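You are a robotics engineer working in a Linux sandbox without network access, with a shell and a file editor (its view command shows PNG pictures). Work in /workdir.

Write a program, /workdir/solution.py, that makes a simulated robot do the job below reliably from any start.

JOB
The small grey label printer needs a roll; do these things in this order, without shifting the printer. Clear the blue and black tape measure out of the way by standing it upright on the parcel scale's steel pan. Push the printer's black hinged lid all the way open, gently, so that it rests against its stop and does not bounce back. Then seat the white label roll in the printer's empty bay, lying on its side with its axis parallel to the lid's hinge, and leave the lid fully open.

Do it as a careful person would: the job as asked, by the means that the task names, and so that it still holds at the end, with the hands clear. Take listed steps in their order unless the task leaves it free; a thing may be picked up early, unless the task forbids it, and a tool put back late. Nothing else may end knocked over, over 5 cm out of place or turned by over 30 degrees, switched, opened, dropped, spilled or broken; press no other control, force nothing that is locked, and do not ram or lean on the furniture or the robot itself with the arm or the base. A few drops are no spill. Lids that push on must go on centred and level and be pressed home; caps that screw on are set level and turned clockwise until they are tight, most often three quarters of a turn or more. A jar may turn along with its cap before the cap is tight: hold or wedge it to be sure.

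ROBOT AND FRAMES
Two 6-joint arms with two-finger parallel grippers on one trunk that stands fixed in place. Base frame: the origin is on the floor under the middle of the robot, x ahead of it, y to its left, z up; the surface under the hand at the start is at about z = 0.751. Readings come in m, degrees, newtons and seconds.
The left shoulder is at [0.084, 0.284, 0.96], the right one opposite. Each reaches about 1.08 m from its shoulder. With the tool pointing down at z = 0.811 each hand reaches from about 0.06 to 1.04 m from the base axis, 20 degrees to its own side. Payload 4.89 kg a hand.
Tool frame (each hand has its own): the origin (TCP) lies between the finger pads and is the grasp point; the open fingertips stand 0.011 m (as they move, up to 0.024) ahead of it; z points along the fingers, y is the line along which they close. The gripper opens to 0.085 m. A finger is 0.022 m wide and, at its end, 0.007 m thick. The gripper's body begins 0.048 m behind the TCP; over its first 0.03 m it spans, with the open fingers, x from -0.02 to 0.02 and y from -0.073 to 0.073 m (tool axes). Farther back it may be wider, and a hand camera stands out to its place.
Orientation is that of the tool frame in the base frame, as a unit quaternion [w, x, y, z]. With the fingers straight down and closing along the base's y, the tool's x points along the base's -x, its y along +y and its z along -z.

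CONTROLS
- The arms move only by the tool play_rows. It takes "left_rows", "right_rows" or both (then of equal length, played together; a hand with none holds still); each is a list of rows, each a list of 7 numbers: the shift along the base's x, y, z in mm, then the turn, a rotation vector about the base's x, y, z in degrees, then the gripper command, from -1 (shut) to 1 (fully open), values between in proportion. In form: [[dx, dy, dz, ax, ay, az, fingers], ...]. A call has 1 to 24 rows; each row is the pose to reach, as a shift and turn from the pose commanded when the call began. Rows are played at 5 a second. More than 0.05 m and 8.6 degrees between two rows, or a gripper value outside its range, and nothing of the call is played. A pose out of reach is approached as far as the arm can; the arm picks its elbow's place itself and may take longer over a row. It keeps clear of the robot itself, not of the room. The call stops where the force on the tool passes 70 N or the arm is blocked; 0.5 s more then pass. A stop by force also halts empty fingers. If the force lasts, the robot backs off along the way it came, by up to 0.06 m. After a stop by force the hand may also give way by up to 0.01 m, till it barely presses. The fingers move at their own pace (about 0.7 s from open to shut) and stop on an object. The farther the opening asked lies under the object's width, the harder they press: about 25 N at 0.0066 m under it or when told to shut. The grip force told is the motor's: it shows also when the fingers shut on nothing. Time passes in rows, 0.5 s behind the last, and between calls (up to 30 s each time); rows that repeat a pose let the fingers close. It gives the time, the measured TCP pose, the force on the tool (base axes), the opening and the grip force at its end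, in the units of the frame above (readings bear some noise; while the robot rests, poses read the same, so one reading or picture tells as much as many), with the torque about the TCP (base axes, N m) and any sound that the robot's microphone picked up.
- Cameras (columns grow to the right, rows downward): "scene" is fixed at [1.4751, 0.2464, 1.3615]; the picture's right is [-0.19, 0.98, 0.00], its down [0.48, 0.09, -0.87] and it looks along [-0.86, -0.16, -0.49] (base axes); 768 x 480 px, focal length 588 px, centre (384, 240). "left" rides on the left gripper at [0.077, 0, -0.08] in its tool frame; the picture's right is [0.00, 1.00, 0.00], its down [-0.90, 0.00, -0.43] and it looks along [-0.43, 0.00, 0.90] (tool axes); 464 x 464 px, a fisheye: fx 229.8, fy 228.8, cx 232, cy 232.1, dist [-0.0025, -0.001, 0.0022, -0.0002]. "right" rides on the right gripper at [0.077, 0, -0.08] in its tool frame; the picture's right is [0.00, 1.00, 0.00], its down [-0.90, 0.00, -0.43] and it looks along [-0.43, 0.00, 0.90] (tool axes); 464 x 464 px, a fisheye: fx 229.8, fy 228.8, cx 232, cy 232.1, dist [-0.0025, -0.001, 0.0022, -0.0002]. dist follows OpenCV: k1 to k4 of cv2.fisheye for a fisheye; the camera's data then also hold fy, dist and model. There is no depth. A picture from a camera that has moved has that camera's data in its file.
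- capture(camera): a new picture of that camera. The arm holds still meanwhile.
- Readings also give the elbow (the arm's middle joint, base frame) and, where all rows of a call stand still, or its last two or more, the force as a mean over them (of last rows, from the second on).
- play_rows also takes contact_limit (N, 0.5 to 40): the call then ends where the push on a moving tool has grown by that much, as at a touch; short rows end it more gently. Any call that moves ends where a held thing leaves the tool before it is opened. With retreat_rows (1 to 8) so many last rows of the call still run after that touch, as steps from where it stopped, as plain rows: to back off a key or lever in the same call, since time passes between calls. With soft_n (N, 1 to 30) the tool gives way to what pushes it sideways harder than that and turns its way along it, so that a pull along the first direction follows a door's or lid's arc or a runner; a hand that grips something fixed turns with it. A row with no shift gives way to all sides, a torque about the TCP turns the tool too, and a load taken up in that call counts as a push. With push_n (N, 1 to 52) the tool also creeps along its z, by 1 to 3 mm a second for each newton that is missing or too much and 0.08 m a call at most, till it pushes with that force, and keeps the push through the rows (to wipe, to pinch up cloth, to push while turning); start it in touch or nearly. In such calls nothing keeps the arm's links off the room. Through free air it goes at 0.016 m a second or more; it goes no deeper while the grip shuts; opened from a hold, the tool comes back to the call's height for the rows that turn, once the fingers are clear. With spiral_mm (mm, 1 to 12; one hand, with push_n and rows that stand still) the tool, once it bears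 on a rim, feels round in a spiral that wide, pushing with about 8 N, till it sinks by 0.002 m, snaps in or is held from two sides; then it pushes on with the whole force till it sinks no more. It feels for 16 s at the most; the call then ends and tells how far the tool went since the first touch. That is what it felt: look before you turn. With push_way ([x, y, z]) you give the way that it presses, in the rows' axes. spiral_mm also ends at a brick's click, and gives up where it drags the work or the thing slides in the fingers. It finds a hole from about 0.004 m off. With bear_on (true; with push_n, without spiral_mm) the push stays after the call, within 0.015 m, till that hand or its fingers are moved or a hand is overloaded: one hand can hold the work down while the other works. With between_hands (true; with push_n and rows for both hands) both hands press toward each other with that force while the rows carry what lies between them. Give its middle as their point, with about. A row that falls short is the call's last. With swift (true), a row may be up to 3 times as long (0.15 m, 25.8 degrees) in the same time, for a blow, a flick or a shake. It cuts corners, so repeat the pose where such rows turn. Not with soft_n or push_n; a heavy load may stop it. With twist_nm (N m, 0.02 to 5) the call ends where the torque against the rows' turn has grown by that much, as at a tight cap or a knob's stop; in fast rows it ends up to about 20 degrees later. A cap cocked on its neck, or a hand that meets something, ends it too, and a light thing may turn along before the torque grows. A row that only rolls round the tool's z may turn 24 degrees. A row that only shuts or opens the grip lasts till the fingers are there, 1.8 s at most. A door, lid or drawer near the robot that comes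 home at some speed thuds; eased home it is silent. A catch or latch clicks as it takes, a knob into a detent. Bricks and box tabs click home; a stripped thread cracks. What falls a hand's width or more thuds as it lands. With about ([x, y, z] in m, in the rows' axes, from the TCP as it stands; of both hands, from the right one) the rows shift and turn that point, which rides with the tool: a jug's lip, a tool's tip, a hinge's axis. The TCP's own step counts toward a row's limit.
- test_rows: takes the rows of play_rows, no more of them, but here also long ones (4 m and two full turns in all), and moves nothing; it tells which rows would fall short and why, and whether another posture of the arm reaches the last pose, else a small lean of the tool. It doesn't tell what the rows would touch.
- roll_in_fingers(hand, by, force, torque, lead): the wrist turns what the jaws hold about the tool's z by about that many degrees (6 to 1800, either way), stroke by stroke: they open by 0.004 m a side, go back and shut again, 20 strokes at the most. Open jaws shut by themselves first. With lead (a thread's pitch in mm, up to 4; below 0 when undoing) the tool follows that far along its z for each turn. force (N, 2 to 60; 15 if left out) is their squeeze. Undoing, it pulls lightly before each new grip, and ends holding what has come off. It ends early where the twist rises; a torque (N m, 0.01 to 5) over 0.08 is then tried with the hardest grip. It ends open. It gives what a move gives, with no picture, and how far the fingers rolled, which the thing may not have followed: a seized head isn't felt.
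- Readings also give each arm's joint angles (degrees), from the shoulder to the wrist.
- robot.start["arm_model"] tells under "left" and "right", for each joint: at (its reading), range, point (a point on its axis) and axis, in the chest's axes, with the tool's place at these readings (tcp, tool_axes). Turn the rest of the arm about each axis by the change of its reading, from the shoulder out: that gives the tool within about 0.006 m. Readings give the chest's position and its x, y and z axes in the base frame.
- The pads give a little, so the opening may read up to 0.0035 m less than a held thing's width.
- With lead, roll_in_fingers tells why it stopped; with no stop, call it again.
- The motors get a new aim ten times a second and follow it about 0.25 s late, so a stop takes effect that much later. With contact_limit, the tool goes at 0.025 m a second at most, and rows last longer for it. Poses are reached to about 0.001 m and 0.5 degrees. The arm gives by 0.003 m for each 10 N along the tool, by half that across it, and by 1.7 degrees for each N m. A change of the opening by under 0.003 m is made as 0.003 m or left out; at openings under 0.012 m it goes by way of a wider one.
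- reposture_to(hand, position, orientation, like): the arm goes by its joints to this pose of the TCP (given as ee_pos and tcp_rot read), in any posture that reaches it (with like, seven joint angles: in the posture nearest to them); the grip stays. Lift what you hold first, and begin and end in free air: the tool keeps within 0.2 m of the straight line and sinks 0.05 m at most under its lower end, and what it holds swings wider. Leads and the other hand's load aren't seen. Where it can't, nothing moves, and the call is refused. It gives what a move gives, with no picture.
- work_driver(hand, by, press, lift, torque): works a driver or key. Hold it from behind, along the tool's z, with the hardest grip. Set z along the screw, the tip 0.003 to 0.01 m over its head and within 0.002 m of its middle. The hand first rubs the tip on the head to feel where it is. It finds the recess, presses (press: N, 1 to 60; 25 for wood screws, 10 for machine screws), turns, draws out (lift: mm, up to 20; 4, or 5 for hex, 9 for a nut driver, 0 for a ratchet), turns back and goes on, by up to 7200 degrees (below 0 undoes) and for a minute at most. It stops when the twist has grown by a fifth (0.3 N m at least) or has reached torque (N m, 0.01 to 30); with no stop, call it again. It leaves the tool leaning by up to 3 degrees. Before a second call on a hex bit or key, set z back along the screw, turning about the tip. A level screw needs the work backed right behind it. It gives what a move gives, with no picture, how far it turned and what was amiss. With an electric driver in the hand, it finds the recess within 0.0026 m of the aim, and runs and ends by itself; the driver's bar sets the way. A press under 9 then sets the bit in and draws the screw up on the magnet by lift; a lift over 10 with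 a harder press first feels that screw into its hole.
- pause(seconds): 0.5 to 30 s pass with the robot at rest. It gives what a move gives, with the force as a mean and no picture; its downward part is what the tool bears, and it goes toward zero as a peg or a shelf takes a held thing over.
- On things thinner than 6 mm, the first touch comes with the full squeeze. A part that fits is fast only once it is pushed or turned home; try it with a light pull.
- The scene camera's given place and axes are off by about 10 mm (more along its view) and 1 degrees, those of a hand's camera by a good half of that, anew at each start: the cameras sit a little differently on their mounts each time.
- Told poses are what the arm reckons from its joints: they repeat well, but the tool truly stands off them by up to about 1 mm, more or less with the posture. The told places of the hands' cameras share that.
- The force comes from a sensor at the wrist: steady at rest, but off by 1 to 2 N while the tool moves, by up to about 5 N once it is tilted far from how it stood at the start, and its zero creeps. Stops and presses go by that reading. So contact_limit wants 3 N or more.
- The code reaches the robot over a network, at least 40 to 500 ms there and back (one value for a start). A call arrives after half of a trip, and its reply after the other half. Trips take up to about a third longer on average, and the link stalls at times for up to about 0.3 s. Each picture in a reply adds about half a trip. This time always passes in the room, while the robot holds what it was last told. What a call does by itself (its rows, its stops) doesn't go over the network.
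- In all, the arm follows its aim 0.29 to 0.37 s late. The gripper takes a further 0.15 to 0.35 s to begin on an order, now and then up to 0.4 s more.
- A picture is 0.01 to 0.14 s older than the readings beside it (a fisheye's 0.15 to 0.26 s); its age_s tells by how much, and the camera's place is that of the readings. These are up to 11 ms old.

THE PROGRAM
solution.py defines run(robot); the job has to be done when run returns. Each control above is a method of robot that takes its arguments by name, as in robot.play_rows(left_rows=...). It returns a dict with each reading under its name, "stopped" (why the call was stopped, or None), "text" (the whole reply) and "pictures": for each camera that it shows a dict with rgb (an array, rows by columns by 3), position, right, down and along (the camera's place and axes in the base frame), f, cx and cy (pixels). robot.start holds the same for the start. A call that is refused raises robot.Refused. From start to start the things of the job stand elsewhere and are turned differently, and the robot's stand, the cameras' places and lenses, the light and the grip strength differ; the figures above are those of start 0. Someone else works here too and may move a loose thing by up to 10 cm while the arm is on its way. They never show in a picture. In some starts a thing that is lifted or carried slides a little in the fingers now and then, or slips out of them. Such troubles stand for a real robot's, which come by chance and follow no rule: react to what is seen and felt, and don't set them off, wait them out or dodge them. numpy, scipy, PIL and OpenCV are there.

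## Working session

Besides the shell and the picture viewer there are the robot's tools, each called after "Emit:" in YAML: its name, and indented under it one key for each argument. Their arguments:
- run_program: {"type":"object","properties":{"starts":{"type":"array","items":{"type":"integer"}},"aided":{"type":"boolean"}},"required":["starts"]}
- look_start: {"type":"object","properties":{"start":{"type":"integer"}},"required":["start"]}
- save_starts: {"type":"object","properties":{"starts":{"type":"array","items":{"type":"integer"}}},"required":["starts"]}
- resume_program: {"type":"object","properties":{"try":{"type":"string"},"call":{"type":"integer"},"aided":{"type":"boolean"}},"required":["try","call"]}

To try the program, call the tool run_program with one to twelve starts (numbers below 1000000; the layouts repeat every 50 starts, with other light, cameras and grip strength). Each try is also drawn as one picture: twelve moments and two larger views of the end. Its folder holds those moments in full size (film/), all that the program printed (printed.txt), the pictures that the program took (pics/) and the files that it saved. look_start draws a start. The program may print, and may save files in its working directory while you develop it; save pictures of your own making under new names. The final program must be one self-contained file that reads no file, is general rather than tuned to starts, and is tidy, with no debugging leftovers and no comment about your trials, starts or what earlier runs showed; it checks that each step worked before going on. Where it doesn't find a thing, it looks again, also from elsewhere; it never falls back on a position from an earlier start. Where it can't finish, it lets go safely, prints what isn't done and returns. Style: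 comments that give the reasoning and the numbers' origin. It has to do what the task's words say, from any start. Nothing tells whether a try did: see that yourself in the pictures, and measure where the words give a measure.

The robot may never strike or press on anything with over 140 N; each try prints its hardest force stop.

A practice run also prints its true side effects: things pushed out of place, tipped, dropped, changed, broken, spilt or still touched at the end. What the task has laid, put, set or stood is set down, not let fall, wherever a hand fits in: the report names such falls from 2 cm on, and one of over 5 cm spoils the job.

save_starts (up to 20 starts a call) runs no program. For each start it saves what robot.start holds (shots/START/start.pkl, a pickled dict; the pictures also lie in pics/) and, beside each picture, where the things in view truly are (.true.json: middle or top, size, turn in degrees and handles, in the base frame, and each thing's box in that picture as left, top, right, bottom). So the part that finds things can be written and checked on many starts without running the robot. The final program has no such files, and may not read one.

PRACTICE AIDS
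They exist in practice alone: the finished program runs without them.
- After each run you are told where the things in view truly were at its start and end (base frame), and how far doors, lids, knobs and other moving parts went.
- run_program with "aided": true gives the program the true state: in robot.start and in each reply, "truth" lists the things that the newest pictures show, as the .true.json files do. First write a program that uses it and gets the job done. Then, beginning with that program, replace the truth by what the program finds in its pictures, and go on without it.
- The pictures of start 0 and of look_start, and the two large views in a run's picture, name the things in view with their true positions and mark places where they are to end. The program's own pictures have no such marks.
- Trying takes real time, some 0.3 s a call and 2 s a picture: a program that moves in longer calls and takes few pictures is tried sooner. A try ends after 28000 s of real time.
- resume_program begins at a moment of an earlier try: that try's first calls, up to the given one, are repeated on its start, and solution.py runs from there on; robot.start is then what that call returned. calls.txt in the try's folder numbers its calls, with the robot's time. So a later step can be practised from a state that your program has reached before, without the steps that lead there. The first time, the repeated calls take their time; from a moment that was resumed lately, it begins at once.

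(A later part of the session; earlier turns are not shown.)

```bash
cd /workdir && cat src/e_plan.py
```

```text
# ---------------------------------------------------------------- ways to take hold
# Each generator yields (dislike, poses, note). The dislike is counted against the room, in metres,
# that the poses leave round the arm; the note tells the caller what was chosen.

DOWN = turn(Y, 180)  # fingers down, closing along y
HAND_EYE = (0.077, 0, -0.08)
FINGERTIP_HALF = 0.011
FULCRUM = RIB_U - 0.0175
ROCKS = 14, 20


def tip(opening):
    """How far the fingertips stand ahead of the TCP: they swing on links 57 mm long."""
    return np.sqrt(0.0571 ** 2 - (opening / 2 - 0.005) ** 2) - 0.0325


def slant(tool):
    """0 with the fingers straight down, 1 with them level."""
    return 1 + tool[2, 2]


def viewpoints(target, distance, earlier):
    """Poses from which the hand camera sees the target clear of the fingers: the more upright,
    and the less like the earlier poses, the better."""
    def traits(look):
        return np.r_[0.3 * look[:3, 0], 0.6 * look[:3, 2], 1.2 * unit(apply(look, HAND_EYE) - target)]

    known = [traits(look) for look in earlier]
    leans = [np.eye(4)] + [turn(apply(turn(Z, way), X), lean) for lean in (12, 24, 36) for way in range(0, 360, 30)]
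    for lean, yaw in itertools.product(leans, range(0, 360, 30)):
        look = shift(target) @ lean @ turn(Z, yaw) @ DOWN @ shift((0.25 * distance - 0.06, 0, -distance))
        new = np.linalg.norm(traits(look) - known, axis=1).min() if known else 0
        yield 0.05 * slant(look) - 0.04 * min(new, 1.2), [look], None


def tape_grasps(tape):
    """By its two flat faces, the hand leaning freely in their plane; where that fails, by its ends.

    A tilt out of that plane, which only long reaches need, tips it over its foot's edge into
    line with the pads. The note is the hold: the tool's pose in its frame, and the width.
    """
    for flip, lean in itertools.product((0, 180), range(-180, 180, 5)):
        hold = turn(Y, lean) @ shift(0.008 * Z) @ turn(Z, flip) @ DOWN
        for tilt in range(-18, 19, 3) if tape[2, 2] > 0.99 and abs(lean) <= 40 else [0]:
            grasp = tape @ about((0, -0.014 * np.sign(tilt), 0.008 - TAPE_FOOT), turn(X, tilt)) @ hold
            eased = about(grasp[:3, 3], turn(tape[:3, 0], 5 * np.sign(tilt))) @ grasp
            yield 0.001 * abs(tilt) + 0.02 * slant(grasp), [eased @ shift(-0.055 * Z), grasp, raised(0.025, eased)], (hold, TAPE_THICK)
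        hold = shift((-0.001, 0, -0.005)) @ turn(X, lean) @ shift(0.009 * Z) @ turn(Z, flip + 90) @ DOWN
        grasp = tape @ hold
        yield 0.1 + 0.02 * slant(grasp), [grasp @ shift(-0.055 * Z), grasp, raised(0.025, grasp)], (hold, TAPE_LENGTH)


def tape_placings(room, hold, rests=Tape.rests[:1]):
    """Anywhere well inside the pan, the nearer its middle the better, facing any way.

    If it is laid on a side there, its top should face the robot, for the next hold to stand it up.
    """
    for rest, yaw in itertools.product(rests, range(0, 360, 20)):
        middle = room.pan @ turn(Z, yaw) @ shift(Tape.height(rest) * Z) @ rest
        for x, y in itertools.product(np.linspace(-0.09, 0.09, 5), np.linspace(-0.05, 0.05, 3)):
            tape = shift(room.pan[:3, :2] @ (x, y)) @ middle
            down = tape @ hold
            if slant(down) < 0.85:
                yield 0.1 * np.hypot(x, y) + 0.02 * slant(down) + 0.05 * tape[0, 2], [raised(0.03, down), down, down @ shift(-0.07 * Z)], tape


def tape_stopovers(room, hold):
    return tape_placings(room, hold, Tape.rests[1:])


def roll_grasps(roll):
    """Across the roll, the fingertips just past its middle."""
    for end, lean, spin in itertools.product((0, 180), range(-84, 85, 6), range(0, 360, 10)):
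        hold = turn(Y, lean) @ DOWN @ shift((ROLL_PAST - tip(2 * ROLL_RADIUS)) * Z)
        grasp = roll @ turn(Z, end) @ turn(X, spin) @ hold
        if slant(grasp) < 0.6:
            yield 0.06 * slant(grasp) + 0.0006 * abs(lean), [grasp @ shift(-0.07 * Z), grasp, raised(0.03, grasp)], (hold, 2 * ROLL_RADIUS)


def roll_placings(room, hold):
    """As deep into the bay as the gripper fits. The hand leans to the front, away from the open lid."""
    for way in (90, -90) if slant(hold) < 0.05 else ():
        seat = room.printer @ shift(ROLL_RELEASE) @ turn(Y, -13) @ turn(Z, way) @ hold
        above = shift(-0.012 * room.printer[:3, 0]) @ raised(0.09, seat)
        yield 0, [above, seat, above], room.printer @ shift(ROLL_SEATED) @ turn(Z, 90)


def roll_stopovers(room, hold):
    """On its side on the free mat before the printer and the scale."""
    for v, yaw in itertools.product((-0.3, -0.2, -0.1), range(0, 360, 20)):
        roll = room.bench @ shift((-0.55, v, ROLL_RADIUS - HINGE_UP)) @ turn(Z, yaw)
        down = roll @ hold
        yield 0.06 * slant(down), [raised(0.035, down), down, down @ shift(-0.08 * Z)], roll


def rocked(printer, pinch, angle):
    return printer @ about((FULCRUM, 0, TOP_Z + 0.009), turn(Y, -angle)) @ inverse(printer) @ pinch


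def rib_levers(printer):
    """The rib pinched by its ends, one fingertip's front corner resting on the white top before the lid.

    Rocking over that corner prises the lid up against the printer's own body. A plain pull would
    lift the printer where the catch holds more than the printer's 14 N.
    """
    stances = (8, 4, 0), (8, 8, 0), (8, 12, 0), (8, 15, 0), (8, 18, 0), (10, 22, 0), (12, 22, 2), (13, 25, 2), (14, 25, 3.5)
    for side, (yaw, tilt, lean) in itertools.product((1, -1), stances):
        attitude = turn(X, -side * lean) @ turn(Z, side * yaw) @ turn(Y, -tilt) @ DOWN
        corner = apply(attitude, (FINGERTIP_HALF, side * 0.032, tip(RIB_LENGTH) + 0.001))
        u = FULCRUM - corner[0]
        for flip in (0, 180):
            pinch = printer @ shift((u, side * (u - RIB_U) * np.tan(np.radians(yaw)), TOP_Z - corner[2])) @ attitude @ turn(Z, flip)
            far = rocked(printer, pinch, ROCKS[-1])
            yield 0.0008 * abs(tilt - 12) + 0.004 * (yaw - 8), [raised(0.025, pinch), pinch, far, raised(0.025, far)], None


def lid_hook(printer, side, flip, low, high, angle, inward):
    """The open gripper astride the lid's side, a corner of the lower fingertip under the lid and so
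    far in from its edge. As the lid rises the hand swings round to its front, and rolls to lay the
    finger flat against the lid and to keep the upper finger off it."""
    yaw, lean = (np.interp(angle, (45, 90), ends) for ends in zip(low, high))
    roll = np.interp(angle, (10, 40, 90), (35, 0, -20))
    attitude = turn(Z, -side * yaw) @ turn(X, side * lean) @ turn(Z, side * roll) @ DOWN
    corner = np.array([FINGERTIP_HALF, -side * JAW / 2, tip(JAW)])
    at = apply(turn(Y, angle), (-0.110, side * (inward - LID_HALF), -TOP_Z))
    return printer @ shift(at) @ attitude @ shift(-corner) @ turn(Z, flip)


def lid_sweeps(printer):
    """From either side; the more squarely from the side, the deeper the corner gets into the gap."""
    for side, flip, yaw, high in itertools.product((1, -1), (0, 180), range(45, 71, 5), ((60, 45), (75, 50), (82, 58), (85, 66))):
        hook = functools.partial(lid_hook, printer, side, flip, (yaw, 48), high)
        poses = [raised(0.035, hook(0, -0.012)), hook(0, 0), hook(50, 0.005), hook(103, 0.012), hook(95, 0.012) @ shift(-0.05 * Z)]
        yield 0.0005 * yaw + 0.0002 * abs(high[0] - 75), poses, hook
```

```bash
cd /workdir && cat src/f_job.py src/z_dev.py
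```

```text
# ---------------------------------------------------------------- the job

TRIES = 8  # for one step; a thing that is moved or slips out costs one


def first(choices, what):
    for choice in choices:
        return choice
    raise Failed("the arm has no room or reach to " + what)


class Job:
    def __init__(self, robot):
        self.robot, self.room = robot, Room()
        self.hands = left, right = [Hand(robot, side, self.room) for side in ("left", "right")]
        left.other, right.other = right, left
        self.hand = left
        self.quirks = {name: Quirks() for name in ("scene", "left", "right")}
        self.tape, self.roll = Tape(), Roll()
        self.last_seen = {}  # by a loose thing's name: where it was last seen, put or lost

    # ------------------------------------------------------------ looking

    def view(self, camera=None):
        camera = camera or self.hand.side
        return View(self.robot.capture(camera=camera)["pictures"][camera], self.quirks[camera])

    def look(self, target, distance, earlier, least=0.025):
        """A view of the target, unlike those from the earlier poses; its own pose is added to them."""
        hand = self.hand
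        ways = (hand.route(place) for farther in (0, 0.06, 0.12)
                for _, (place,), _ in hand.ranked(viewpoints(target, distance + farther, earlier), least=least)[:16:4])
        hand.follow(first(filter(None, ways), "look"), OPEN)
        earlier.append(hand.aim)
        return self.view()

    def find_printer(self):
        """A first guess of its frame, from the start's pictures or else from looks round high over the bench."""
        views = {name: View(picture, self.quirks[name]) for name, picture in self.robot.start["pictures"].items()}
        lookouts = [(hand, shift((x, y * side, 1.25)) @ turn(Z, heading) @ turn(Y, -25) @ turn(Z, 90 * side) @ DOWN)
                    for heading in (20, -20) for hand, side, x, y in ((self.hands[1], -1, 0.45, 0.12), (self.hands[0], 1, 0.35, 0.15))]
        while True:
            # The hand cameras are nearer and better placed than the scene camera, so they go first.
            guesses = [(name != "scene", merit, frame) for name, view in views.items() for frame, merit in [spot_printer(view)] if merit]
            if guesses:
                self.room.printer = self.room.bench = max(guesses, key=lambda guess: guess[:2])[2]
                return
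            if not lookouts:
                raise Failed("the printer is not to be seen")
            hand, place = lookouts.pop(0)
            hand.travel(place)
            views = {name: self.view(name) for name in (hand.side, "scene")}

    def choose_hand(self):
        """The arm nearer to the printer does the job; the other draws back."""
        rib = apply(self.room.printer, (RIB_U, 0, 0))
        self.hand = min(self.hands, key=lambda hand: np.linalg.norm(hand.arm.base - rib))
        idle = self.hand.other
        side = np.sign(idle.arm.base[1])
        rests = [(0.05 * (0.5 - y), [shift((x, side * y, 1.24)) @ DOWN], None) for x in (0.3, 0.42) for y in (0.3, 0.4, 0.5)]
        idle.travel(first(idle.ranked(rests, least=0.03), "draw back")[1][0])

    def survey(self):
        """Views from several sides fix the printer, and how the camera sits, to under a millimetre."""
        room = self.room
        room.things[Tape.name] = room.printer, (*LID[:4], 0, 0.08)  # until it is seen: anywhere on the lid
        views, places = [], []
        for aside, distance in ((0, 0.2), (0, 0.15), (-0.07, 0.13), (0.07, 0.13), (0, 0.13), (-0.05, 0.15), (0.05, 0.15), (0, 0.17)):
            views.append(self.look(apply(room.printer, (-0.16, aside, 0)), distance, places, least=0.03 if views else 0.05))
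            guess, merit = spot_printer(views[0])
            room.printer, fitting = fit_printer(views, guess if merit and len(views) == 1 else room.printer, slice(0, 10))
            room.bench = room.printer
            self.note("survey", fitting)
            if fitting > 260:  # of 60 marks a view
                top = apply(room.printer, grid([-0.14], (-0.03, 0, 0.03), TOP_Z))
                white = np.median([view.colour(top) for view in views], (0, 1))
                views[0].quirks.white = white / white.mean()
                return
        raise Failed("the printer's outline does not fit its pictures")

    def check_printer(self, earlier):
        """Looks whether the printer still stands where it did. Gives the view and the lid's angle."""
        room = self.room
        for _ in range(4):
            view = self.look(apply(room.printer, (-0.09, 0, 0.02)), 0.17, earlier)
            for guess in (room.printer, spot_printer(view, room.printer[2, 3])[0]):
                frame, fitting = (None, 0) if guess is None else fit_printer([view], guess, slice(7, 10))
                if fitting > 38:
                    if abs(apply(frame - room.printer, corners(LID))).max() > 0.0015:  # less is this one view's error
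                        room.printer = frame
                    angle = lid_angle(view, frame)
                    room.swing_lid(angle)
                    self.note("check", fitting, angle)
                    return view, angle
        raise Failed("the printer's outline does not fit its pictures")

    def find_pan(self):
        room, places = self.room, []
        for u, v in ((-0.2, -0.33), (-0.3, -0.3), (-0.12, -0.3), (-0.2, -0.42), (-0.2, -0.2), (-0.35, -0.38), (-0.5, -0.3)):
            target = apply(room.bench, (u, v, PAN_UP - HINGE_UP))
            pan, merit = spot_pan(self.look(target, 0.27, places), target[2])
            self.note("pan", merit, frame=pan, name="scale platter")
            if merit:
                room.pan, room.things["scale"] = pan, (pan, SCALE)
                return
        raise Failed("the scale's pan is not to be seen")

    def locate(self, thing, likely):
        """The thing's frame, and three views that agree on it.

        Looks where it was last, or else at the likely place, and then all over the bench.
        """
        room, overviews = self.room, []
        last = self.last_seen.get(thing.name, likely)
        tour = apply(room.bench, [(u, v, -0.06) for u, v in ((-0.18, -0.33), (-0.5, -0.3), (-0.45, 0), (-0.15, 0.08), (0.1, 0), (-0.6, -0.55))])
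        for target in (last, last, *tour):
            with contextlib.suppress(Failed):  # a place that the arm cannot look at is passed over
                views = [self.look(target, 0.22, overviews)]
                glimpse, places = thing.spot(views, room.floor, target, 0.35), overviews[-1:]
                self.note("glimpse", frame=glimpse, name=thing.name, views=views, thing=thing)
                while glimpse is not None and len(views) < 5:
                    views.append(self.look(glimpse[:3, 3], 0.14, places))
                    frame = thing.spot(views[-3:], room.floor, glimpse[:3, 3], 0.15) if len(views) > 2 else None
                    if len(views) > 2: self.note("found", frame=frame, name=thing.name, views=views[-3:], thing=thing)
                    if frame is not None:
                        self.remember(thing, frame)
                        return frame, views[-3:]
        raise Failed("the %s is not to be seen" % thing.name)

    def remember(self, thing, frame):
        self.room.things[thing.name] = frame, thing.box
        self.last_seen[thing.name] = frame[:3, 3]

    # ------------------------------------------------------------ taking and setting down

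    def plan(self, thing, grasps, placings):
        """The best way to take the thing that can end in one of the placings, or None."""
        hand, plans, holds = self.hand, [], set()
        for cost, taking, (hold, width) in hand.ranked(grasps, [thing.name]):
            if hold.tobytes() not in holds and all(cost < total for total, _ in plans):
                holds.add(hold.tobytes())
                onward = hand.ranked(placings(self.room, hold), (thing.name, "printer", "lid"), start=taking[1])
                plans += [(cost + more, (taking, width, placing, end)) for more, placing, end in onward[:1]]
        return min(plans, key=lambda plan: plan[0])[1] if plans else None

    def move(self, thing, frame, views, grasps, placings, put, stopovers):
        """One try at bringing the thing to its place. If no hold that it offers will do for that,
        it is laid down in a way that offers a better one. The caller looks what came of it."""
        hand, grasps = self.hand, list(grasps)
        plan = self.plan(thing, grasps, placings)
        if plan is None:
            plan, put = self.plan(thing, grasps, stopovers), self.set_down
        if plan is None:
            raise Failed("the arm has no room or reach to take the %s" % thing.name)
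        taking, width, placing, end = plan
        try:
            self.take(thing, frame, views, taking, width)
            hand.carry(placing[0])
            put(*placing)
            self.remember(thing, end)
        except Failed as trouble:
            self.note("TROUBLE %s" % trouble)
            if hand.load:
                self.put_back(thing, taking)

    def take(self, thing, frame, views, taking, width):
        """Picks the thing up, if a last look from just above still shows it there."""
        hand, room = self.hand, self.room
        hand.travel(taking[0], OPEN)
        view = self.view()
        resting = abs(frame[2, 3] - thing.height(frame) - room.floor(frame[:3, 3])) < 1e-6
        better = thing.refine([*views, view, view], frame, FINE, room.floor if resting else None)
        self.note("near", frame=better, name=thing.name, views=[view], thing=thing)
        if thing.merit(view, better) < 0.9 or apart(better, frame) > 0.008:
            raise Failed("the %s has moved" % thing.name)
        near, grasp, lifted = better @ inverse(frame) @ taking
        hand.go(near)
        if not hand.touch(grasp, 0.005, 4) or apart(hand.pose, grasp) < 0.003:
            hand.set_grip(SHUT)
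            hand.load = (inverse(grasp) @ better)[:3, 3], thing.radius, width
        self.note("grip", np.degrees(np.arccos(-grasp[2, 2])))
        if not hand.holds():
            hand.set_grip(OPEN)
            hand.go(near)
            raise Failed("the fingers did not get round the %s" % thing.name)
        del room.things[thing.name]
        hand.go(lifted, 0.01)

    def set_down(self, above, down, away):
        """Lets go only once the thing is felt to stand."""
        hand = self.hand
        hand.go(above)
        if not hand.touch(raised(-0.015, down), 0.002):
            raise Failed("nothing is felt under the load")
        self.note("down", (hand.pose - down)[2, 3])
        hand.set_grip(OPEN)
        hand.go(raised(max((hand.pose - down)[2, 3], 0), away))

    def put_back(self, thing, taking):
        """After a carry that failed: what is still held goes back where it was taken from."""
        hand = self.hand
        near, grasp, lifted = taking
        with contextlib.suppress(Failed):
            if hand.holds():
                hand.carry(lifted)
                self.set_down(lifted, grasp, near)
        self.let_go()
        under = hand.pose[:3, 3] * (1, 1, 0) + (self.room.floor(hand.pose[:3, 3]) + 0.04) * Z
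        self.remember(thing, shift(under))

    def let_go(self):
        """Lowers what is still held onto whatever is under it, opens the fingers and draws them back."""
        hand = self.hand
        if hand.load:
            with contextlib.suppress(Failed):
                if hand.holds():
                    hand.touch(raised(-0.3, hand.aim), 0.004)
            hand.set_grip(OPEN)
            hand.touch(hand.aim @ shift(-0.05 * Z), 0.005, 6)

    # ------------------------------------------------------------ the tape measure

    def clear_tape(self):
        room = self.room
        self.find_pan()
        for _ in range(TRIES):
            tape, views = self.locate(self.tape, apply(room.printer, (-0.06, 0, 0.04)))
            if tape[2, 2] > 0.95 and box_gap(tape[:3, 3], room.pan, (*PAN[:4], -1, 0.1)) < -0.045:
                return
            self.move(self.tape, tape, views, tape_grasps(tape), tape_placings, self.set_down, tape_stopovers)
        raise Failed("the tape measure does not stay on the pan")

    # ------------------------------------------------------------ the lid

    def unlatch(self, surely_shut):
        """Prises the lid out of its catch, which then holds it ajar."""
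        hand, room = self.hand, self.room
        _, (above, pinch, *_), _ = first(hand.ranked(rib_levers(room.printer), ("printer", "lid"), least=0), "take the lid by its rib")
        hand.travel(above, jaws(0.07))
        hand.touch(raised(0.004, pinch), 0.005, 4)
        if not hand.touch(raised(-0.01, pinch), 0.001, 3 if surely_shut else 8):  # a lid left ajar is pressed shut first
            hand.go(above)
            raise Failed("the printer's top is not felt")
        error = (hand.pose - pinch)[2, 3] - (tip(RIB_LENGTH) - tip(hand.gap)) * pinch[2, 2]
        self.note("touch", error, np.degrees(np.arccos(-pinch[2, 2])))
        pinch = raised(error, pinch)
        if surely_shut:  # touch gives the height better than pictures do
            room.printer, room.bench = raised(error, room.printer), raised(error, room.bench)
        for angle in ROCKS:
            far = raised(0.001, rocked(room.printer, pinch, angle))
            hand.go(pinch)
            hand.set_grip(SHUT)
            hand.play(line(pinch, far, step_turn=4.1) + [far] * 2 + [raised(0.003, far)] * 3)
            self.note("rocked")
            pull = hand.force[2]
            hand.set_grip(jaws(0.074))
            self.note("let go", hand.force[2] - pull)
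            if hand.force[2] - pull < 5:  # that last lift takes about 3 N with a free lid, 7 N or more with a caught one
                break
        hand.go(raised(0.024, far))

    def sweep_lid(self, start):
        """Hooks a fingertip under the lid's edge, swings the lid up, and eases it against its stop."""
        hand, printer = self.hand, self.room.printer
        _, _, hook = first(hand.ranked(lid_sweeps(printer), ("printer", "lid")), "lift the lid")
        hand.travel(raised(0.035, hook(start, -0.012)), OPEN)
        hand.go(hook(start, -0.012))
        hand.go(hook(start, -0.004))
        hand.touch(hook(start, 0.004), 0.0005)
        entry = hook(start, 0)
        depth = (hand.pose - entry)[:3, 3] @ (hook(start, 1) - entry)[:3, 3]
        self.note("entry", depth, hook.args[1:3], np.ravel(hook.args[3:]))

        def under(angle):  # the finger goes in deeper only once it lies flat enough not to jam
            return hook(angle, depth + np.interp(angle, (3, 35, 70), (0, 0.0005, 0.010)))

        hand.go(under(start), 0.002, contact_limit=6)
        stopped = hand.play([under(a) for a in np.r_[start:LID_STOP - 5:2, LID_STOP - 5]], contact_limit=6)
        self.note("arc %s" % stopped)
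        if not stopped:
            free = hand.feel()
            for angle in np.arange(LID_STOP - 4.5, LID_STOP + 4, 0.5):
                hand.play([under(angle)] * 3)
                if (free - hand.force) @ printer[:3, 0] > 2:  # the stop; the printer would slide at 8 N
                    break
            self.note("stop", angle)
            hand.go(under(LID_STOP - 5), 0.002)
        hand.go(hand.aim @ shift(-0.05 * Z))

    def open_lid(self):
        for attempt in range(TRIES // 2 + 1):
            angle = self.check_printer([])[1]
            if angle > LID_STOP - 2:
                return
            if angle < 20:
                self.unlatch(surely_shut=attempt == 0)
            self.sweep_lid(LID_AJAR if angle < 20 else angle - 8)
            self.room.swing_lid(LID_STOP)
        raise Failed("the lid does not stay open")

    # ------------------------------------------------------------ the roll

    def lower_into_bay(self, above, seat, away):
        """The side guides leave 6 mm at each end; if the roll lands on one or on the rim, it is tried a little aside."""
        hand = self.hand
        for aside in ((0, 0), (0, 0.005), (0, -0.005), (-0.004, 0), (0.004, 0), (0, 0.012), (0, -0.012)):
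            place = shift(self.room.printer[:3, :2] @ aside) @ seat
            hand.go(raised(0.06, place), 0.01)
            hand.touch(place, 0.004, 3.5)
            self.note("seat", (hand.pose - seat)[2, 3])
            if (hand.pose - place)[2, 3] < 0.003:
                hand.set_grip(jaws(hand.gap + 0.004))  # the bay has no room for more
                hand.go(raised(0.045, place), 0.01)
                hand.go(away, grip=OPEN)
                return
        hand.go(raised(0.06, place), 0.01)
        hand.go(above)
        raise Failed("the roll does not go down into the bay")

    def roll_is_seated(self):
        places = []
        views = [self.check_printer(places)[0] for _ in range(2)]
        seated = self.room.printer @ shift(ROLL_SEATED) @ turn(Z, 90)
        roll = self.roll.refine(views, seated, ROUGH[1:] + FINE)
        self.note("bay", (inverse(seated) @ roll)[:3, 3], frame=roll, name="roll", views=views, thing=self.roll)
        seen = np.mean([self.roll.merit(view, roll) for view in views]) > 0.8
        return seen and apart(roll, seated) < 0.018 and abs(roll[:3, 0] @ seated[:3, 0]) > 0.98

    def seat_roll(self):
        room = self.room
        for _ in range(TRIES):
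            roll, views = self.locate(self.roll, apply(room.bench, (-0.5, -0.2, -0.03)))
            self.move(self.roll, roll, views, roll_grasps(roll), roll_placings, self.lower_into_bay, roll_stopovers)
            if box_gap(self.last_seen[Roll.name], room.printer, PRINTER) < 0.1 and self.roll_is_seated():
                self.remember(self.roll, room.printer @ shift(ROLL_SEATED) @ turn(Z, 90))
                return
        raise Failed("the roll does not get into the bay")

    def run(self):
        self.find_printer()
        self.note("first")
        self.choose_hand()
        self.survey()
        self.clear_tape()
        self.open_lid()
        self.seat_roll()
        self.note("end")


import pickle
np.set_printoptions(precision=4,suppress=True,linewidth=200)
LM={'bench lamp switch':(-0.4355,0.238),'print button':(-0.175,0.045),'printer switch':(-0.175,-0.045)}
def true_frame(T,far=True):
    a=[(0,0)]; b=[T['printer lid']['pivot'][:2]]
    for k,v in LM.items():
        if k in T and (far or 'print' in k): a.append(v); b.append(T[k]['centre'][:2])
    a=np.array(a);b=np.array(b); A=(a-a.mean(0))@[1,1j];B=(b-b.mean(0))@[1,1j]
    y=np.angle((B*A.conj()).sum()); F=np.eye(4); F[:2,:2]=[[np.cos(y),-np.sin(y)],[np.sin(y),np.cos(y)]]
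    F[:2,3]=b.mean(0)-F[:2,:2]@a.mean(0); F[2,3]=T['printer lid']['pivot'][2]
    return F
def say(*a): print(*a,file=open('notes.txt','a'))
class Spy:
    def __init__(s,robot):
        s.r=robot; s.start=robot.start; s.Refused=robot.Refused; s.T={}; s.log=[]; s.calls=[]; s.F=None; s.n=0; s.see(robot.start)
    def see(s,r):
        for t in r.get('truth') or []: s.T[t['name']]=t
        if s.F is None and 'printer lid' in s.T and 'print button' in s.T: s.F=true_frame(s.T); s.p0=np.array(s.T['printer lid']['pivot']); s.c0=np.array(s.T['print button']['centre'])
    def __getattr__(s,name):
        def call(**k):
            r=getattr(s.r,name)(**k); s.n+=1; s.see(r)
            s.calls.append((s.n,name,k,{a:b for a,b in r.items() if a!='pictures'}))
            if name=='capture':
                j=s.job; q=j.quirks[k['camera']]; s.log.append(dict(n=s.n,camera=k['camera'],truth=dict(s.T),printer=j.room.printer,bench=j.room.bench,pan=j.room.pan,mount=q.mount.copy(),white=q.white,hand=j.hand.pose,F=s.F,things=dict(j.room.things)))
            else:
                x=[l for l in r['text'].split('\n') if l and not l.startswith(('left','right','chest','time','truth'))]
                if (x or r['stopped']) and not ('contact_limit' in k and 'heard' not in r['text'] and 'as was asked' in str(r['stopped'])): say('   #%d'%s.n,str(x).replace('; the commanded pose is now the measured one','')[:250])
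            return r
        return call
def note(self,tag,*more,frame=None,name=None,views=(),thing=None):
    s=self.robot; h=self.hand; F=self.room.printer; out=['#%d %.0fs %s'%(s.n,h.reply['time_s'],tag)]
    if name:
        t=s.T.get({'roll':'label roll'}.get(name,name)); m=180 if name=='roll' else 360
        if frame is None: out+=['NONE']
        else:
            out+=[name[:4],'at',apply(inverse(F),frame[:3,3]).round(3),'up',frame[2,:3].round(),'merit',np.round([thing.merit(v,frame) for v in views],2)]
            if t: D=inverse(shift(t.get('top',t.get('centre')))@turn(Z,t['yaw']))@frame; out+=['err',(D[:3,3]*1000).round(1),round((np.degrees(np.arctan2(D[1,0],D[0,0]))+m/2)%m-m/2,1),'tilt',t.get('tilt')]
    elif tag in('first','survey','check'):
        if s.F is not None: D=inverse(true_frame(s.T,False) if tag=='check' else s.F)@F; out+=['err at rib',((apply(D,(-0.11,0,0))-(-0.11,0,0))*1000).round(1),np.degrees(D[1,0]).round(2),'lid',s.T['printer lid']['now']]
    else:
        if 'printer lid' in s.T and s.F is not None: t=s.T['printer lid']; out+=['lid',t['now'],((t['pivot']-s.p0)*1000).round(0),((s.T['print button']['centre']-s.c0)*1000).round(0)]
        if F is not None: out+=['F',(h.force@F[:3,:3]).round(1),'gap',h.gap]
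    say(*out,*[np.round(m,4) for m in more])
Job.note=note
def run(robot):
    spy=Spy(robot); job=spy.job=Job(spy)
    try: job.run()
    finally: pickle.dump(spy.log,open('log.pkl','wb')); pickle.dump(spy.calls,open('calls.pkl','wb'))
```

```bash
cd /workdir && cat src/b_see.py src/b_printer.py
```

```text
# ---------------------------------------------------------------- pictures

class Quirks:
    """What is learnt about a camera on the way."""

    def __init__(self):
        self.mount = np.zeros(6)  # how it sits off its told place: turn and shift, in its own axes
        self.white = np.ones(3)  # the colour that it gives to white


class View:
    """A picture with its camera."""

    def __init__(self, picture, quirks):
        self.quirks = quirks
        self.rgb = np.asarray(picture["rgb"], np.float32)
        self.smooth = cv2.GaussianBlur(self.rgb, (0, 0), 0.8)
        axes = np.array([picture[k] for k in ("right", "down", "along")]).T
        self.told = pose(Rotation.from_matrix(axes).as_matrix(), picture["position"])
        self.focal = np.array([picture["f"], picture.get("fy", picture["f"])])
        self.centre = np.array([picture["cx"], picture["cy"]]) - 0.5
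        self.dist = picture["dist"] if picture.get("model") == "fisheye" else None

    @property
    def camera(self):
        mount = self.quirks.mount
        return self.told @ pose(Rotation.from_rotvec(mount[:3]).as_matrix(), mount[3:])

    @property
    def eye(self):
        return self.camera[:3, 3]

    def _stretch(self, angle):
        return 1 + sum(k * angle ** (2 * n + 2) for n, k in enumerate(self.dist))

    def project(self, points):
        camera = self.camera
        local = (points - camera[:3, 3]) @ camera[:3, :3]
        if self.dist is None:
            scale = 1 / np.maximum(local[..., 2:], 1e-3)
        else:
            off = np.linalg.norm(local[..., :2], axis=-1, keepdims=True) + 1e-12
            angle = np.arctan2(off, local[..., 2:])
            scale = angle * self._stretch(angle) / off
        return self.centre + self.focal * scale * local[..., :2]

    def rays(self, pixels):
        flat = (np.asarray(pixels, float) - self.centre) / self.focal
        off = np.linalg.norm(flat, axis=-1, keepdims=True) + 1e-12
        angle = np.arctan(off) if self.dist is None else off / self._stretch(off / self._stretch(off))
        return np.concatenate([flat / off * np.sin(angle), np.cos(angle)], -1) @ self.camera[:3, :3].T

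    def on_level(self, pixels, height):
        """Where the pixels' rays meet the level plane at that height."""
        rays, eye = self.rays(pixels), self.eye
        return eye + rays * (height - eye[2]) / np.minimum(rays[..., 2:], -1e-3)

    def inside(self, pixels):
        """Whether the pixels show the room, and neither the lens's rim nor the gripper."""
        rows, columns = self.rgb.shape[:2]
        ok = (pixels > 1).all(-1) & (pixels < (columns - 2, rows - 2)).all(-1)
        if self.dist is None:
            return ok
        across, down = np.moveaxis((pixels - self.centre) / self.focal, -1, 0)
        gripper = down > np.where(abs(across) > 0.3, 0.17, 0.63)  # the open fingers, and the palm between them
        return ok & ~gripper & (np.hypot(across, down) < 1.03)

    def sample(self, pixels, image=None):
        image = self.smooth if image is None else image
        at = np.moveaxis(pixels[..., ::-1], -1, 0)
        if image.ndim == 2:
            return ndimage.map_coordinates(image, at, order=1, mode="nearest")
        return np.stack([self.sample(pixels, image[..., k]) for k in range(image.shape[2])], -1)

    def colour(self, points):
        return self.sample(self.project(points))

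    def tint(self, channel):
        """How far that colour channel stands over the other two, as a share of it."""
        others = np.delete(self.smooth, channel, -1).max(-1)
        return (self.smooth[..., channel] - others) / (self.smooth[..., channel] + 15)


def blobs(mask, least):
    """The middles and areas (pixels) of the convex hulls of the mask's patches."""
    found = []
    for outline in cv2.findContours(mask.astype(np.uint8), cv2.RETR_LIST, cv2.CHAIN_APPROX_NONE)[0]:
        m = cv2.moments(cv2.convexHull(outline))
        if m["m00"] >= least and cv2.contourArea(outline, oriented=True) <= 0:  # not a hole
            found.append((np.array([m["m10"], m["m01"]]) / m["m00"], m["m00"]))
    return found


def grid(xs, ys, z):
    return np.array([(x, y, z) for x in xs for y in ys])


def find_edge(view, image, points, darkward, reach):
    """Near each of a row of points: the pixel where the image falls most steeply, going darkward.

    Also tells which of them are sure, and the image's level on the bright side.
    """
    pixels = view.project(points)
    normal = unit(np.gradient(pixels, axis=0)[:, ::-1] * (1, -1))
    normal *= np.sign(((view.project(points + 0.001 * darkward) - pixels) * normal).sum(-1, keepdims=True))
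    offsets = np.arange(-reach - 1, reach + 1.01, 0.25)
    track = pixels[:, None] + offsets[:, None] * normal[:, None]
    level = view.sample(track, image)
    fall = -4 * ndimage.gaussian_filter1d(level, 2.5, axis=1, order=1, mode="nearest")
    peak = fall.argmax(1)
    sure = (fall.max(1) > 0.035 * level[:, 0] + 1) & (abs(offsets[peak]) < reach) & view.inside(track).all(1)
    return track[np.arange(len(peak)), peak], sure, level[:, 0]


def line_misses(view, ends, pixels):
    """By how many pixels these lie off the straight line through the two points."""
    return view.rays(pixels) @ unit(np.cross(*(ends - view.eye))) * view.focal[0]

# ---------------------------------------------------------------- finding the printer

MOUNT_SPREAD = np.array([0.008] * 3 + [0.005] * 3)  # how far off a hand camera may sit (rad, m)
KEYS = np.array([(-0.175, -0.045, 0.0095), (-0.175, 0.045, 0.009)])  # the red switch, the green button
SCALE_KEYS = np.array([(0.062, -0.164, -0.0095), (0.127, -0.164, -0.011)])  # tare, the switch; from the pan's middle


def key_blobs(view):
    return blobs(view.tint(0) > 0.27, 3), blobs(view.tint(1) > 0.085, 3)


def spot_keys(view, found, keys, height, pale, dark):
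    """The frame, at that height, of a machine known by two coloured keys, and its merit (0 if not seen).

    Of all pairs of blobs that lie the right distance apart, that one counts which has the pale
    and the dark points where they belong.
    """
    places = [[view.on_level(c, height + key[2]) for c, _ in some] for some, key in zip(found, keys)]
    best = None, 0
    for a, b in itertools.product(*places):
        ratio = complex(*(b - a)[:2]) / complex(*(keys[1] - keys[0])[:2])
        if abs(abs(ratio) - 1) > 0.155:
            continue
        frame = shift((a + b) / 2) @ turn(Z, np.angle(ratio, deg=True)) @ shift(-keys.mean(0))
        light, shade = (view.colour(apply(frame, p)) for p in (pale, dark))
        level = np.percentile(light.min(-1), 75)
        merit = min(np.mean((light.min(-1) > 0.72 * light.max(-1)) & (light.min(-1) > max(0.75 * level, 50))),
                    np.mean(shade.mean(-1) < 0.7 * level))
        if merit > max(best[1], 0.55):
            best = frame, merit
    return best


def spot_printer(view, height=BENCH_Z + HINGE_UP):
    """A red and a green key on a white top before a dark lid."""
    top = np.r_[grid((-0.145, -0.135), np.linspace(-0.065, 0.065, 7), TOP_Z), grid((-0.19, -0.175, -0.16), (-0.012, 0, 0.012), TOP_Z)]
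    lid = grid((-0.10, -0.07, -0.04), (-0.06, -0.03, 0, 0.03, 0.06), TOP_Z)
    return spot_keys(view, key_blobs(view), KEYS, height, top, lid)


def spot_pan(view, height):
    """A yellow and a red key in line with a pale display, on the dark panel before the pan."""
    red, green, blue = np.moveaxis(view.smooth, -1, 0)
    yellow = (green - blue > 0.33 * (green + 15)) & (abs(red - green) < 0.2 * green) & (green > 70)
    display = grid((-0.066, -0.058, 0.010, 0.017), (-0.171, -0.164, -0.157), -0.012)
    panel = grid((-0.088, 0.037, 0.095), (-0.182, -0.176, -0.15), -0.012)
    return spot_keys(view, (blobs(yellow, 15), key_blobs(view)[0]), SCALE_KEYS, height, display, panel)


def printer_marks(view, frame, slack):
    """What a view shows of the printer within slack (m) of that frame: its keys and its white top's edges."""
    scale = view.focal[0] / np.linalg.norm(apply(frame, KEYS.mean(0)) - view.eye)
    keys = []
    for key, found in zip(KEYS, key_blobs(view)):
        at = view.project(apply(frame, key))
        near = [(area, c) for c, area in found if np.linalg.norm(c - at) < scale * (slack + 0.004) + 1]
        if near and view.inside(at + 0.018 * scale * unit(at - view.centre)):
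            keys.append((key, max(near, key=lambda n: n[0])[1]))
    corners = np.array([(TOP_FRONT, -TOP_HALF, TOP_Z), (TOP_REAR, -TOP_HALF, TOP_Z), (TOP_REAR, TOP_HALF, TOP_Z), (TOP_FRONT, TOP_HALF, TOP_Z)])
    edges = []
    if slack < 0.01:
        for a, b in zip(corners, np.roll(corners, -1, 0)):
            points = apply(frame, np.linspace(a, b, 16)[1:-1])
            outward = frame[:3, :3] @ np.cross(unit(b - a), Z)
            pixels, sure, bright = find_edge(view, view.smooth.min(-1), points, outward, max(slack * scale, 2.5))
            sure &= bright > 0.7 * np.percentile(bright, 80)  # not where something hides the white
            if sure.sum() > 3:
                edges.append((a, b, pixels[sure]))
    return keys, edges


def printer_misses(view, frame, marks):
    """By how many pixels the marks miss a printer that stands in that frame."""
    keys, edges = marks
    out = [1.5 * (view.project(apply(frame, key)) - pixel) for key, pixel in keys]
    out += [line_misses(view, apply(frame, [a, b]), pixels) for a, b, pixels in edges]
    return np.concatenate(out) if out else np.zeros(0)


def fit_printer(views, frame, free):
    """Refines the printer's frame, looking for its marks ever nearer to where they are due.

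    free picks what may change, of: the camera's mount (0 to 5; changed in place), the printer's
    height (6), place (7, 8) and turn (9). Also tells how many marks then fit to within a pixel.
    """
    mount = views[0].quirks.mount
    first = np.r_[mount, np.zeros(4)]

    def moved(values):
        state = first.copy()
        state[free] = values
        mount[:] = state[:6]
        return frame @ shift(state[[7, 8, 6]]) @ turn(Z, 100 * state[9])

    def misses(values, marks):
        trial = moved(values)
        return np.concatenate([printer_misses(v, trial, m) for v, m in zip(views, marks)] + [0.5 * mount / MOUNT_SPREAD])

    values = first[free]
    for slack, loss in ((0.02, "soft_l1"), (0.005, "cauchy"), (0.002, "cauchy")):
        marks = [printer_marks(view, moved(values), slack) for view in views]
        values = values + optimize.least_squares(lambda change: misses(values + change, marks), 0 * values,
                                                 loss=loss, f_scale=0.8, x_scale=0.004, max_nfev=40).x
    return moved(values), np.sum(abs(misses(values, marks)[:-6]) < 1)
```

```bash
cd /workdir && cat src/b_things.py; cat off.py t27.py
```

```text
# ---------------------------------------------------------------- finding the loose things and the lid

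ROUND = np.radians(np.arange(0, 360, 15))
# Stages of a search: how many tries, and how far they scatter (m, degrees).
ROUGH = (500, 0.016, 180), (150, 0.008, 14), (150, 0.005, 9), (150, 0.003, 5)
TUMBLED = (5000, 0.014, 100), (2000, 0.008, 25), (1500, 0.005, 15), (1000, 0.004, 10), (500, 0.003, 7)
TWIN = (100, 0.002, 8), (100, 0.002, 6), (100, 0.0015, 4)
FINE = (150, 0.004, 7), (150, 0.003, 5), (150, 0.002, 3), (150, 0.0012, 2), (150, 0.0007, 1.2), (150, 0.0004, 0.7)


def placed(frames, points):
    """The points in each of many frames."""
    return points @ frames[:, :3, :3].transpose(0, 2, 1) + frames[:, None, :3, 3]


def corners(box):
    return np.array(list(itertools.product(box[0:2], box[2:4], box[4:6])))


def outline_contrast(view, image, bodies, margin):
    """For each convex body (given by its corners): by what share the image is brighter a margin (m)
    inside its outline than as far outside. What is out of sight counts as no contrast."""
    rays = bodies - view.eye
    middle = rays.mean(1, keepdims=True)
    ahead, distance = unit(middle), np.linalg.norm(middle, axis=-1, keepdims=True)
    rays = rays * distance / np.maximum((rays * ahead).sum(-1, keepdims=True), 0.01)
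    right = unit(np.cross(view.camera[:3, 1], ahead))
    ways = np.cos(ROUND)[:, None] * right + np.sin(ROUND)[:, None] * np.cross(ahead, right)
    hull = np.take_along_axis(rays, (ways @ rays.transpose(0, 2, 1)).argmax(-1)[..., None], 1)
    sides = np.roll(hull, -1, 1) - hull
    points = view.eye + hull + np.linspace(0.1, 0.9, 4)[:, None, None, None] * sides
    outward = unit(np.cross(sides, ahead)) * np.maximum(margin, 1.5 * distance / view.focal[0])  # edges are 3 pixels soft
    pixels = view.project(np.array([points - outward, points + outward]))
    inner, outer = view.sample(pixels, image)
    contrast = (inner - outer) / (np.maximum(inner, outer) + 40) * view.inside(pixels[1])
    return np.average(contrast.mean(0), 1, np.linalg.norm(sides, axis=-1))


def lid_angle(view, printer):
    """The angle at which the lid's outline is darkest against its surroundings, and its face nowhere white."""
    angles = np.arange(0, LID_STOP + 6, 0.5)
    frames = np.array([printer @ turn(Y, angle) for angle in angles])
    face = view.colour(placed(frames, grid(np.linspace(-0.11, -0.01, 9), np.linspace(-0.078, 0.078, 13), 0))).min(-1)
    white = np.median(view.colour(apply(printer, grid([-0.14], np.linspace(-0.06, 0.06, 7), TOP_Z))))
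    contrast = outline_contrast(view, view.smooth.max(-1), placed(frames, corners(LID)), 0.003)
    return angles[np.argmin(contrast + 0.5 * np.mean(face > 0.55 * white, 1))]


class Thing:
    """A loose thing, found by trying out frames for its model in the pictures.

    Each kind tells which pixels have its colour, rates frames against each other, and gives a
    frame its merit, where 1 is just good enough. floor tells the height of what lies under a
    point; without it the thing may hang or lean in any way.
    """

    def refine(self, views, frames, stages, floor=None):
        """Shifts and turns one frame or several at random, ever less, going on from the best tries each time."""
        dice = np.random.default_rng(0)
        frames = frames.reshape(-1, 4, 4)
        for count, spread, swing in stages:
            tries = frames[np.arange(count) % len(frames)]
            shifts, turns = dice.normal(size=(2, count, 3)) * (np.arange(count) >= len(frames))[:, None]
            tries[:, :3, 3] += spread * shifts
            tries[:, :3, :3] = Rotation.from_rotvec(swing * turns * (Z if floor else 1), degrees=True).as_matrix() @ tries[:, :3, :3]
            if floor:
                tries[:, 2, 3] = floor(tries[:, :3, 3]) + self.height(frames[0])
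            frames = tries[np.argsort(-sum(self.rate(view, tries, spread) for view in views))[:6 + count // 70]]
        return frames[0]

    @classmethod
    def height(cls, frame):
        """Of its middle over what it rests on."""
        return abs(frame[2, :3]) @ cls.box[1::2]

    def seeds(self, views, floor, around, within):
        """Points in space at which all views show a patch of its colour and of about its size."""
        steps = np.arange(-within - 0.06, within + 0.06, 0.004)
        points = np.stack(np.meshgrid(steps, steps, [0.04] if len(views) == 1 else np.arange(0.03, 0.14, 0.015)), -1)
        near = np.linalg.norm(points[..., :2], axis=-1) < within
        points[..., :2] += around[:2]
        points[..., 2] += floor(points)
        patch = np.inf
        for view in views:
            pixels = view.project(points)
            plan = view.sample(pixels, self.colour(view)) * view.inside(pixels)
            patch = np.minimum(patch, ndimage.gaussian_filter(plan, (4, 4, 0)) - ndimage.gaussian_filter(plan, (12, 12, 0)))
        peaks = (patch == ndimage.maximum_filter(patch, (15, 15, 5))) & (patch > max(1e-3, 0.1 * patch[near].max())) & near
        return points[peaks][np.argsort(-patch[peaks])[:6 // len(views)]]

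    def spot(self, views, floor, around, within):
        """Its frame, if the views show it no farther than that from a point; else None."""
        seeds = self.seeds(views, floor, around, within)

        def merit(frame):
            merits = [self.merit(view, frame) for view in views]
            return min(np.mean(merits), 1.6 * min(merits))

        def rating(frame):
            return sum(self.rate(view, frame[None], 0.002)[0] for view in views)

        frames = [self.refine(views, shift(seed) @ rest, ROUGH, floor) for seed in seeds for rest in self.rests]
        frames = [self.refine(views, frame, FINE, floor) for frame in sorted(frames, key=merit)[-3:]]
        if len(views) == 1:
            return max((f for f in frames if merit(f) >= 0.8), key=merit, default=None)
        found = [(rating(f), f) for f in frames]
        for seed in seeds:
            leaning = self.refine(views, shift(seed), TUMBLED)
            leaning = self.refine(views, max((self.refine(views, leaning @ twin, TWIN) for twin in self.twins), key=rating), FINE)
            found.append((0.85 * rating(leaning), leaning))  # free to move in more ways, it has to fit clearly better
        self.last = found
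        return max((f for f in found if merit(f[1]) >= 1), key=lambda f: f[0], default=(0, None))[1]


class Tape(Thing):
    """Its frame has x along its length toward the hook, y through its faces and z up from its foot.

    The black case is 66 mm round above and square below. Each face bears a blue disc of 54 mm, one
    with a black label, one with a steel clip; a blue slider sits on the rim.
    """

    name, radius = "tape measure", 0.047
    box = (-0.036, 0.036, -0.017, 0.017, -TAPE_FOOT, TAPE_FOOT)
    rests = np.eye(4), turn(X, 90), turn(X, -90), turn(Y, 90), turn(Y, -90)
    twins = [about((-0.0025, 0, 0), turn(Y, pitch) @ turn(Z, flip)) for pitch in range(0, 360, 30) for flip in (0, 180)]
    case = np.array([(0.033 * np.cos(a) - 0.0025, y, 0.033 * np.sin(a)) for y in (-0.016, 0.016) for a in ROUND[:13]]
                    + [(x, y, -0.032) for y in (-0.016, 0.016) for x in (-0.034, 0.032)])

    def __init__(self):
        step, skin = 0.0045, []  # patches: place, normal times area, and whether blue or black
        for x, z, side in itertools.product(*[step * np.arange(-7, 8)] * 2, (-1, 1)):
            label = side < 0 and abs(x) < 0.0195 and abs(z) < 0.0115
            clip = side > 0 and abs(x) < 0.01 and z < 0.02
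            if np.hypot(x, z) < 0.033:
                skin.append((x, 0.017 * side, z, *(side * step ** 2 * Y), np.hypot(x, z) < 0.0272 and not (label or clip)))
        for angle, y in itertools.product(range(-176, 180, 8), step * np.arange(-2.5, 3)):
            out, slider = apply(turn(Y, angle), Z), 30 < angle < 57 and abs(y) < 0.008
            skin.append((*((0.036 if slider else 0.033) * out + y * Y), *(step ** 2 * out), slider))
        for angle, side in itertools.product(range(0, 360, 10), (-1, 1)):  # the discs' bevels show even edge-on
            out = apply(turn(Y, angle), Z)
            skin.append((*(0.026 * out + 0.017 * side * Y), *(step ** 2 * (0.3 * out + 0.6 * side * Y)), True))
        skin = np.array(skin)
        self.points, self.normals, self.blue = skin[:, :3] - 0.0025 * X, skin[:, 3:6], skin[:, 6] > 0

    @staticmethod
    @functools.lru_cache(maxsize=4)
    def colour(view):
        """How surely each pixel is its blue: the measure is about 0.3 there, and under 0.1 on grey and on the cyan mat."""
        red, green, blue = np.moveaxis(view.smooth / view.quirks.white, -1, 0)
        return np.interp((blue - green - 0.3 * abs(green - red)) / (blue + 15), (0.11, 0.22), (0, 1))

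    def areas(self, view, frames):
        """Pixels that should be blue and are; that should be blue; and that should be black but are blue."""
        points = placed(frames, self.points)
        sight, pixels = view.eye - points, view.project(points)
        facing = (self.normals @ frames[:, :3, :3].transpose(0, 2, 1) * sight).sum(-1)
        area = np.maximum(facing, 0) * view.focal[0] ** 2 / np.linalg.norm(sight, axis=-1) ** 3 * view.inside(pixels)
        blue = area * view.sample(pixels, self.colour(view))
        return blue[:, self.blue].sum(1), area[:, self.blue].sum(1), blue[:, ~self.blue].sum(1)

    def darkness(self, view, frames, margin):
        return -outline_contrast(view, view.smooth[..., 1], placed(frames, self.case), margin)

    def rate(self, view, frames, spread):
        right, due, wrong = self.areas(view, frames)
        unit_area = 0.0005 * (view.focal[0] / np.linalg.norm(frames[0, :3, 3] - view.eye)) ** 2
        return (2 * right - 0.7 * due - 0.5 * wrong) / unit_area + 2 * self.darkness(view, frames, spread)

    def merit(self, view, frame):
        right, due, wrong = self.areas(view, frame[None])
        return float(((right - 0.5 * wrong) / (due + 20) + self.darkness(view, frame[None], 0.002))[0]) / 0.5


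class Roll(Thing):
    """Its frame has x along its axis."""

    name, radius = "roll", 0.064
    box = (-ROLL_HALF, ROLL_HALF, -ROLL_RADIUS, ROLL_RADIUS, -ROLL_RADIUS, ROLL_RADIUS)
    rests = np.eye(4), turn(Y, 90)
    twins = np.eye(4), turn(Y, 90), turn(Z, 90)
    rims = np.array([(x, ROLL_RADIUS * np.cos(a), ROLL_RADIUS * np.sin(a)) for x in (-ROLL_HALF, ROLL_HALF) for a in ROUND])

    @staticmethod
    @functools.lru_cache(maxsize=4)
    def colour(view):
        return view.smooth.min(-1)

    def rate(self, view, frames, spread):
        return outline_contrast(view, self.colour(view), placed(frames, self.rims), spread)

    def merit(self, view, frame):
        return float(self.rate(view, frame[None], 0.002)[0]) / 0.3
import dev,time,glob,pickle
exec(''.join(open('src/%s.py'%n).read() for n in ['a_geom','a_model','b_see','b_printer']+(['b_things'] if glob.glob('src/b_things.py') else [])+['c_arm','d_move','e_plan','f_job']))
class Rb: pass
def mock(s):
    r=Rb(); r.start=dev.start(s); j=Job(r); F=j.room.printer=j.room.bench=dev.true_frame(s)
    h=j.hand=j.hands[s in(13,19)]; h.other.pose=shift((0.42,0.5*np.sign(h.other.arm.base[1]),1.24))@DOWN
    return j,h,F
def why(h,poses,touching=()):
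    poses=np.asarray(poses).reshape(-1,4,4); q,sp,c,rad=h.arm.solve(poses); out=[((sp.min()-4)*.002,'joint',sp.argmin())]
    for name,fr,box in h.room.obstacles():
        k=9*(name in touching); g=box_gap(c[:,k:],fr,box)-rad[k:]; i=np.unravel_index(g.argmin(),g.shape); out.append((g.min(),name+':ball%d'%(i[1]+k),i[0]))
    return ['%.0f %s p%d'%(1000*g,n,i) for g,n,i in sorted(out)[:2]]
from off import *
import sys
def tp(t): return shift(t.get('top',t.get('centre')))@turn(Z,t['yaw'])
def sim(j,h,thing,frame,plan):
    taking,width,placing,end=plan; h.aim=h.pose=taking[2]; h.load=(inverse(taking[1])@frame)[:3,3],thing.radius,width; del j.room.things[thing.name]
    log=[]
    def follow(way,grip=None): log.append('NOWAY' if way is None else '%d rows top %.3f room %.0f'%(len(way),max(p[2,3] for p in way)-j.room.bench[2,3],1000*h.room_left(way).min()))
    def go(p): log.append('FALLBACK'); h.aim=p
    h.follow=follow; h.go=go; h.carry(placing[0]); h.load=None; j.remember(thing,end)
    return '%s lean %.0f/%.0f w%.0f %s'%(thing.name[:4],*np.degrees(np.arccos(-np.array([taking[1][2,2],placing[1][2,2]]).clip(-1,1))),width*1000,' '.join(log))
if __name__=='__main__':
  for s in range(int(sys.argv[1]),40,2):
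    j,h,F=mock(s); T=dev.truth(s); room=j.room; t=time.time(); out=[]
    room.pan=tp(T['scale platter']); room.things['scale']=room.pan,SCALE
    tape=tp(T['tape measure']); j.remember(j.tape,tape)
    p=j.plan(j.tape,list(tape_grasps(tape)),tape_placings); out.append(p and sim(j,h,j.tape,tape,p))
    L=h.ranked(rib_levers(F),('printer',),0); out.append(L and 'lever %.0f room %.0f'%(np.degrees(np.arccos(-L[0][1][1][2,2])),1000*h.room_left(L[0][1],('printer',)).min()))
    if 'label roll' in T:
        room.swing_lid(100); roll=tp(T['label roll']); j.remember(j.roll,roll)
        p=j.plan(j.roll,list(roll_grasps(roll)),roll_placings); out.append(p and sim(j,h,j.roll,roll,p))
    print(s,*out,'%.0fs'%(time.time()-t),sep='|')
```

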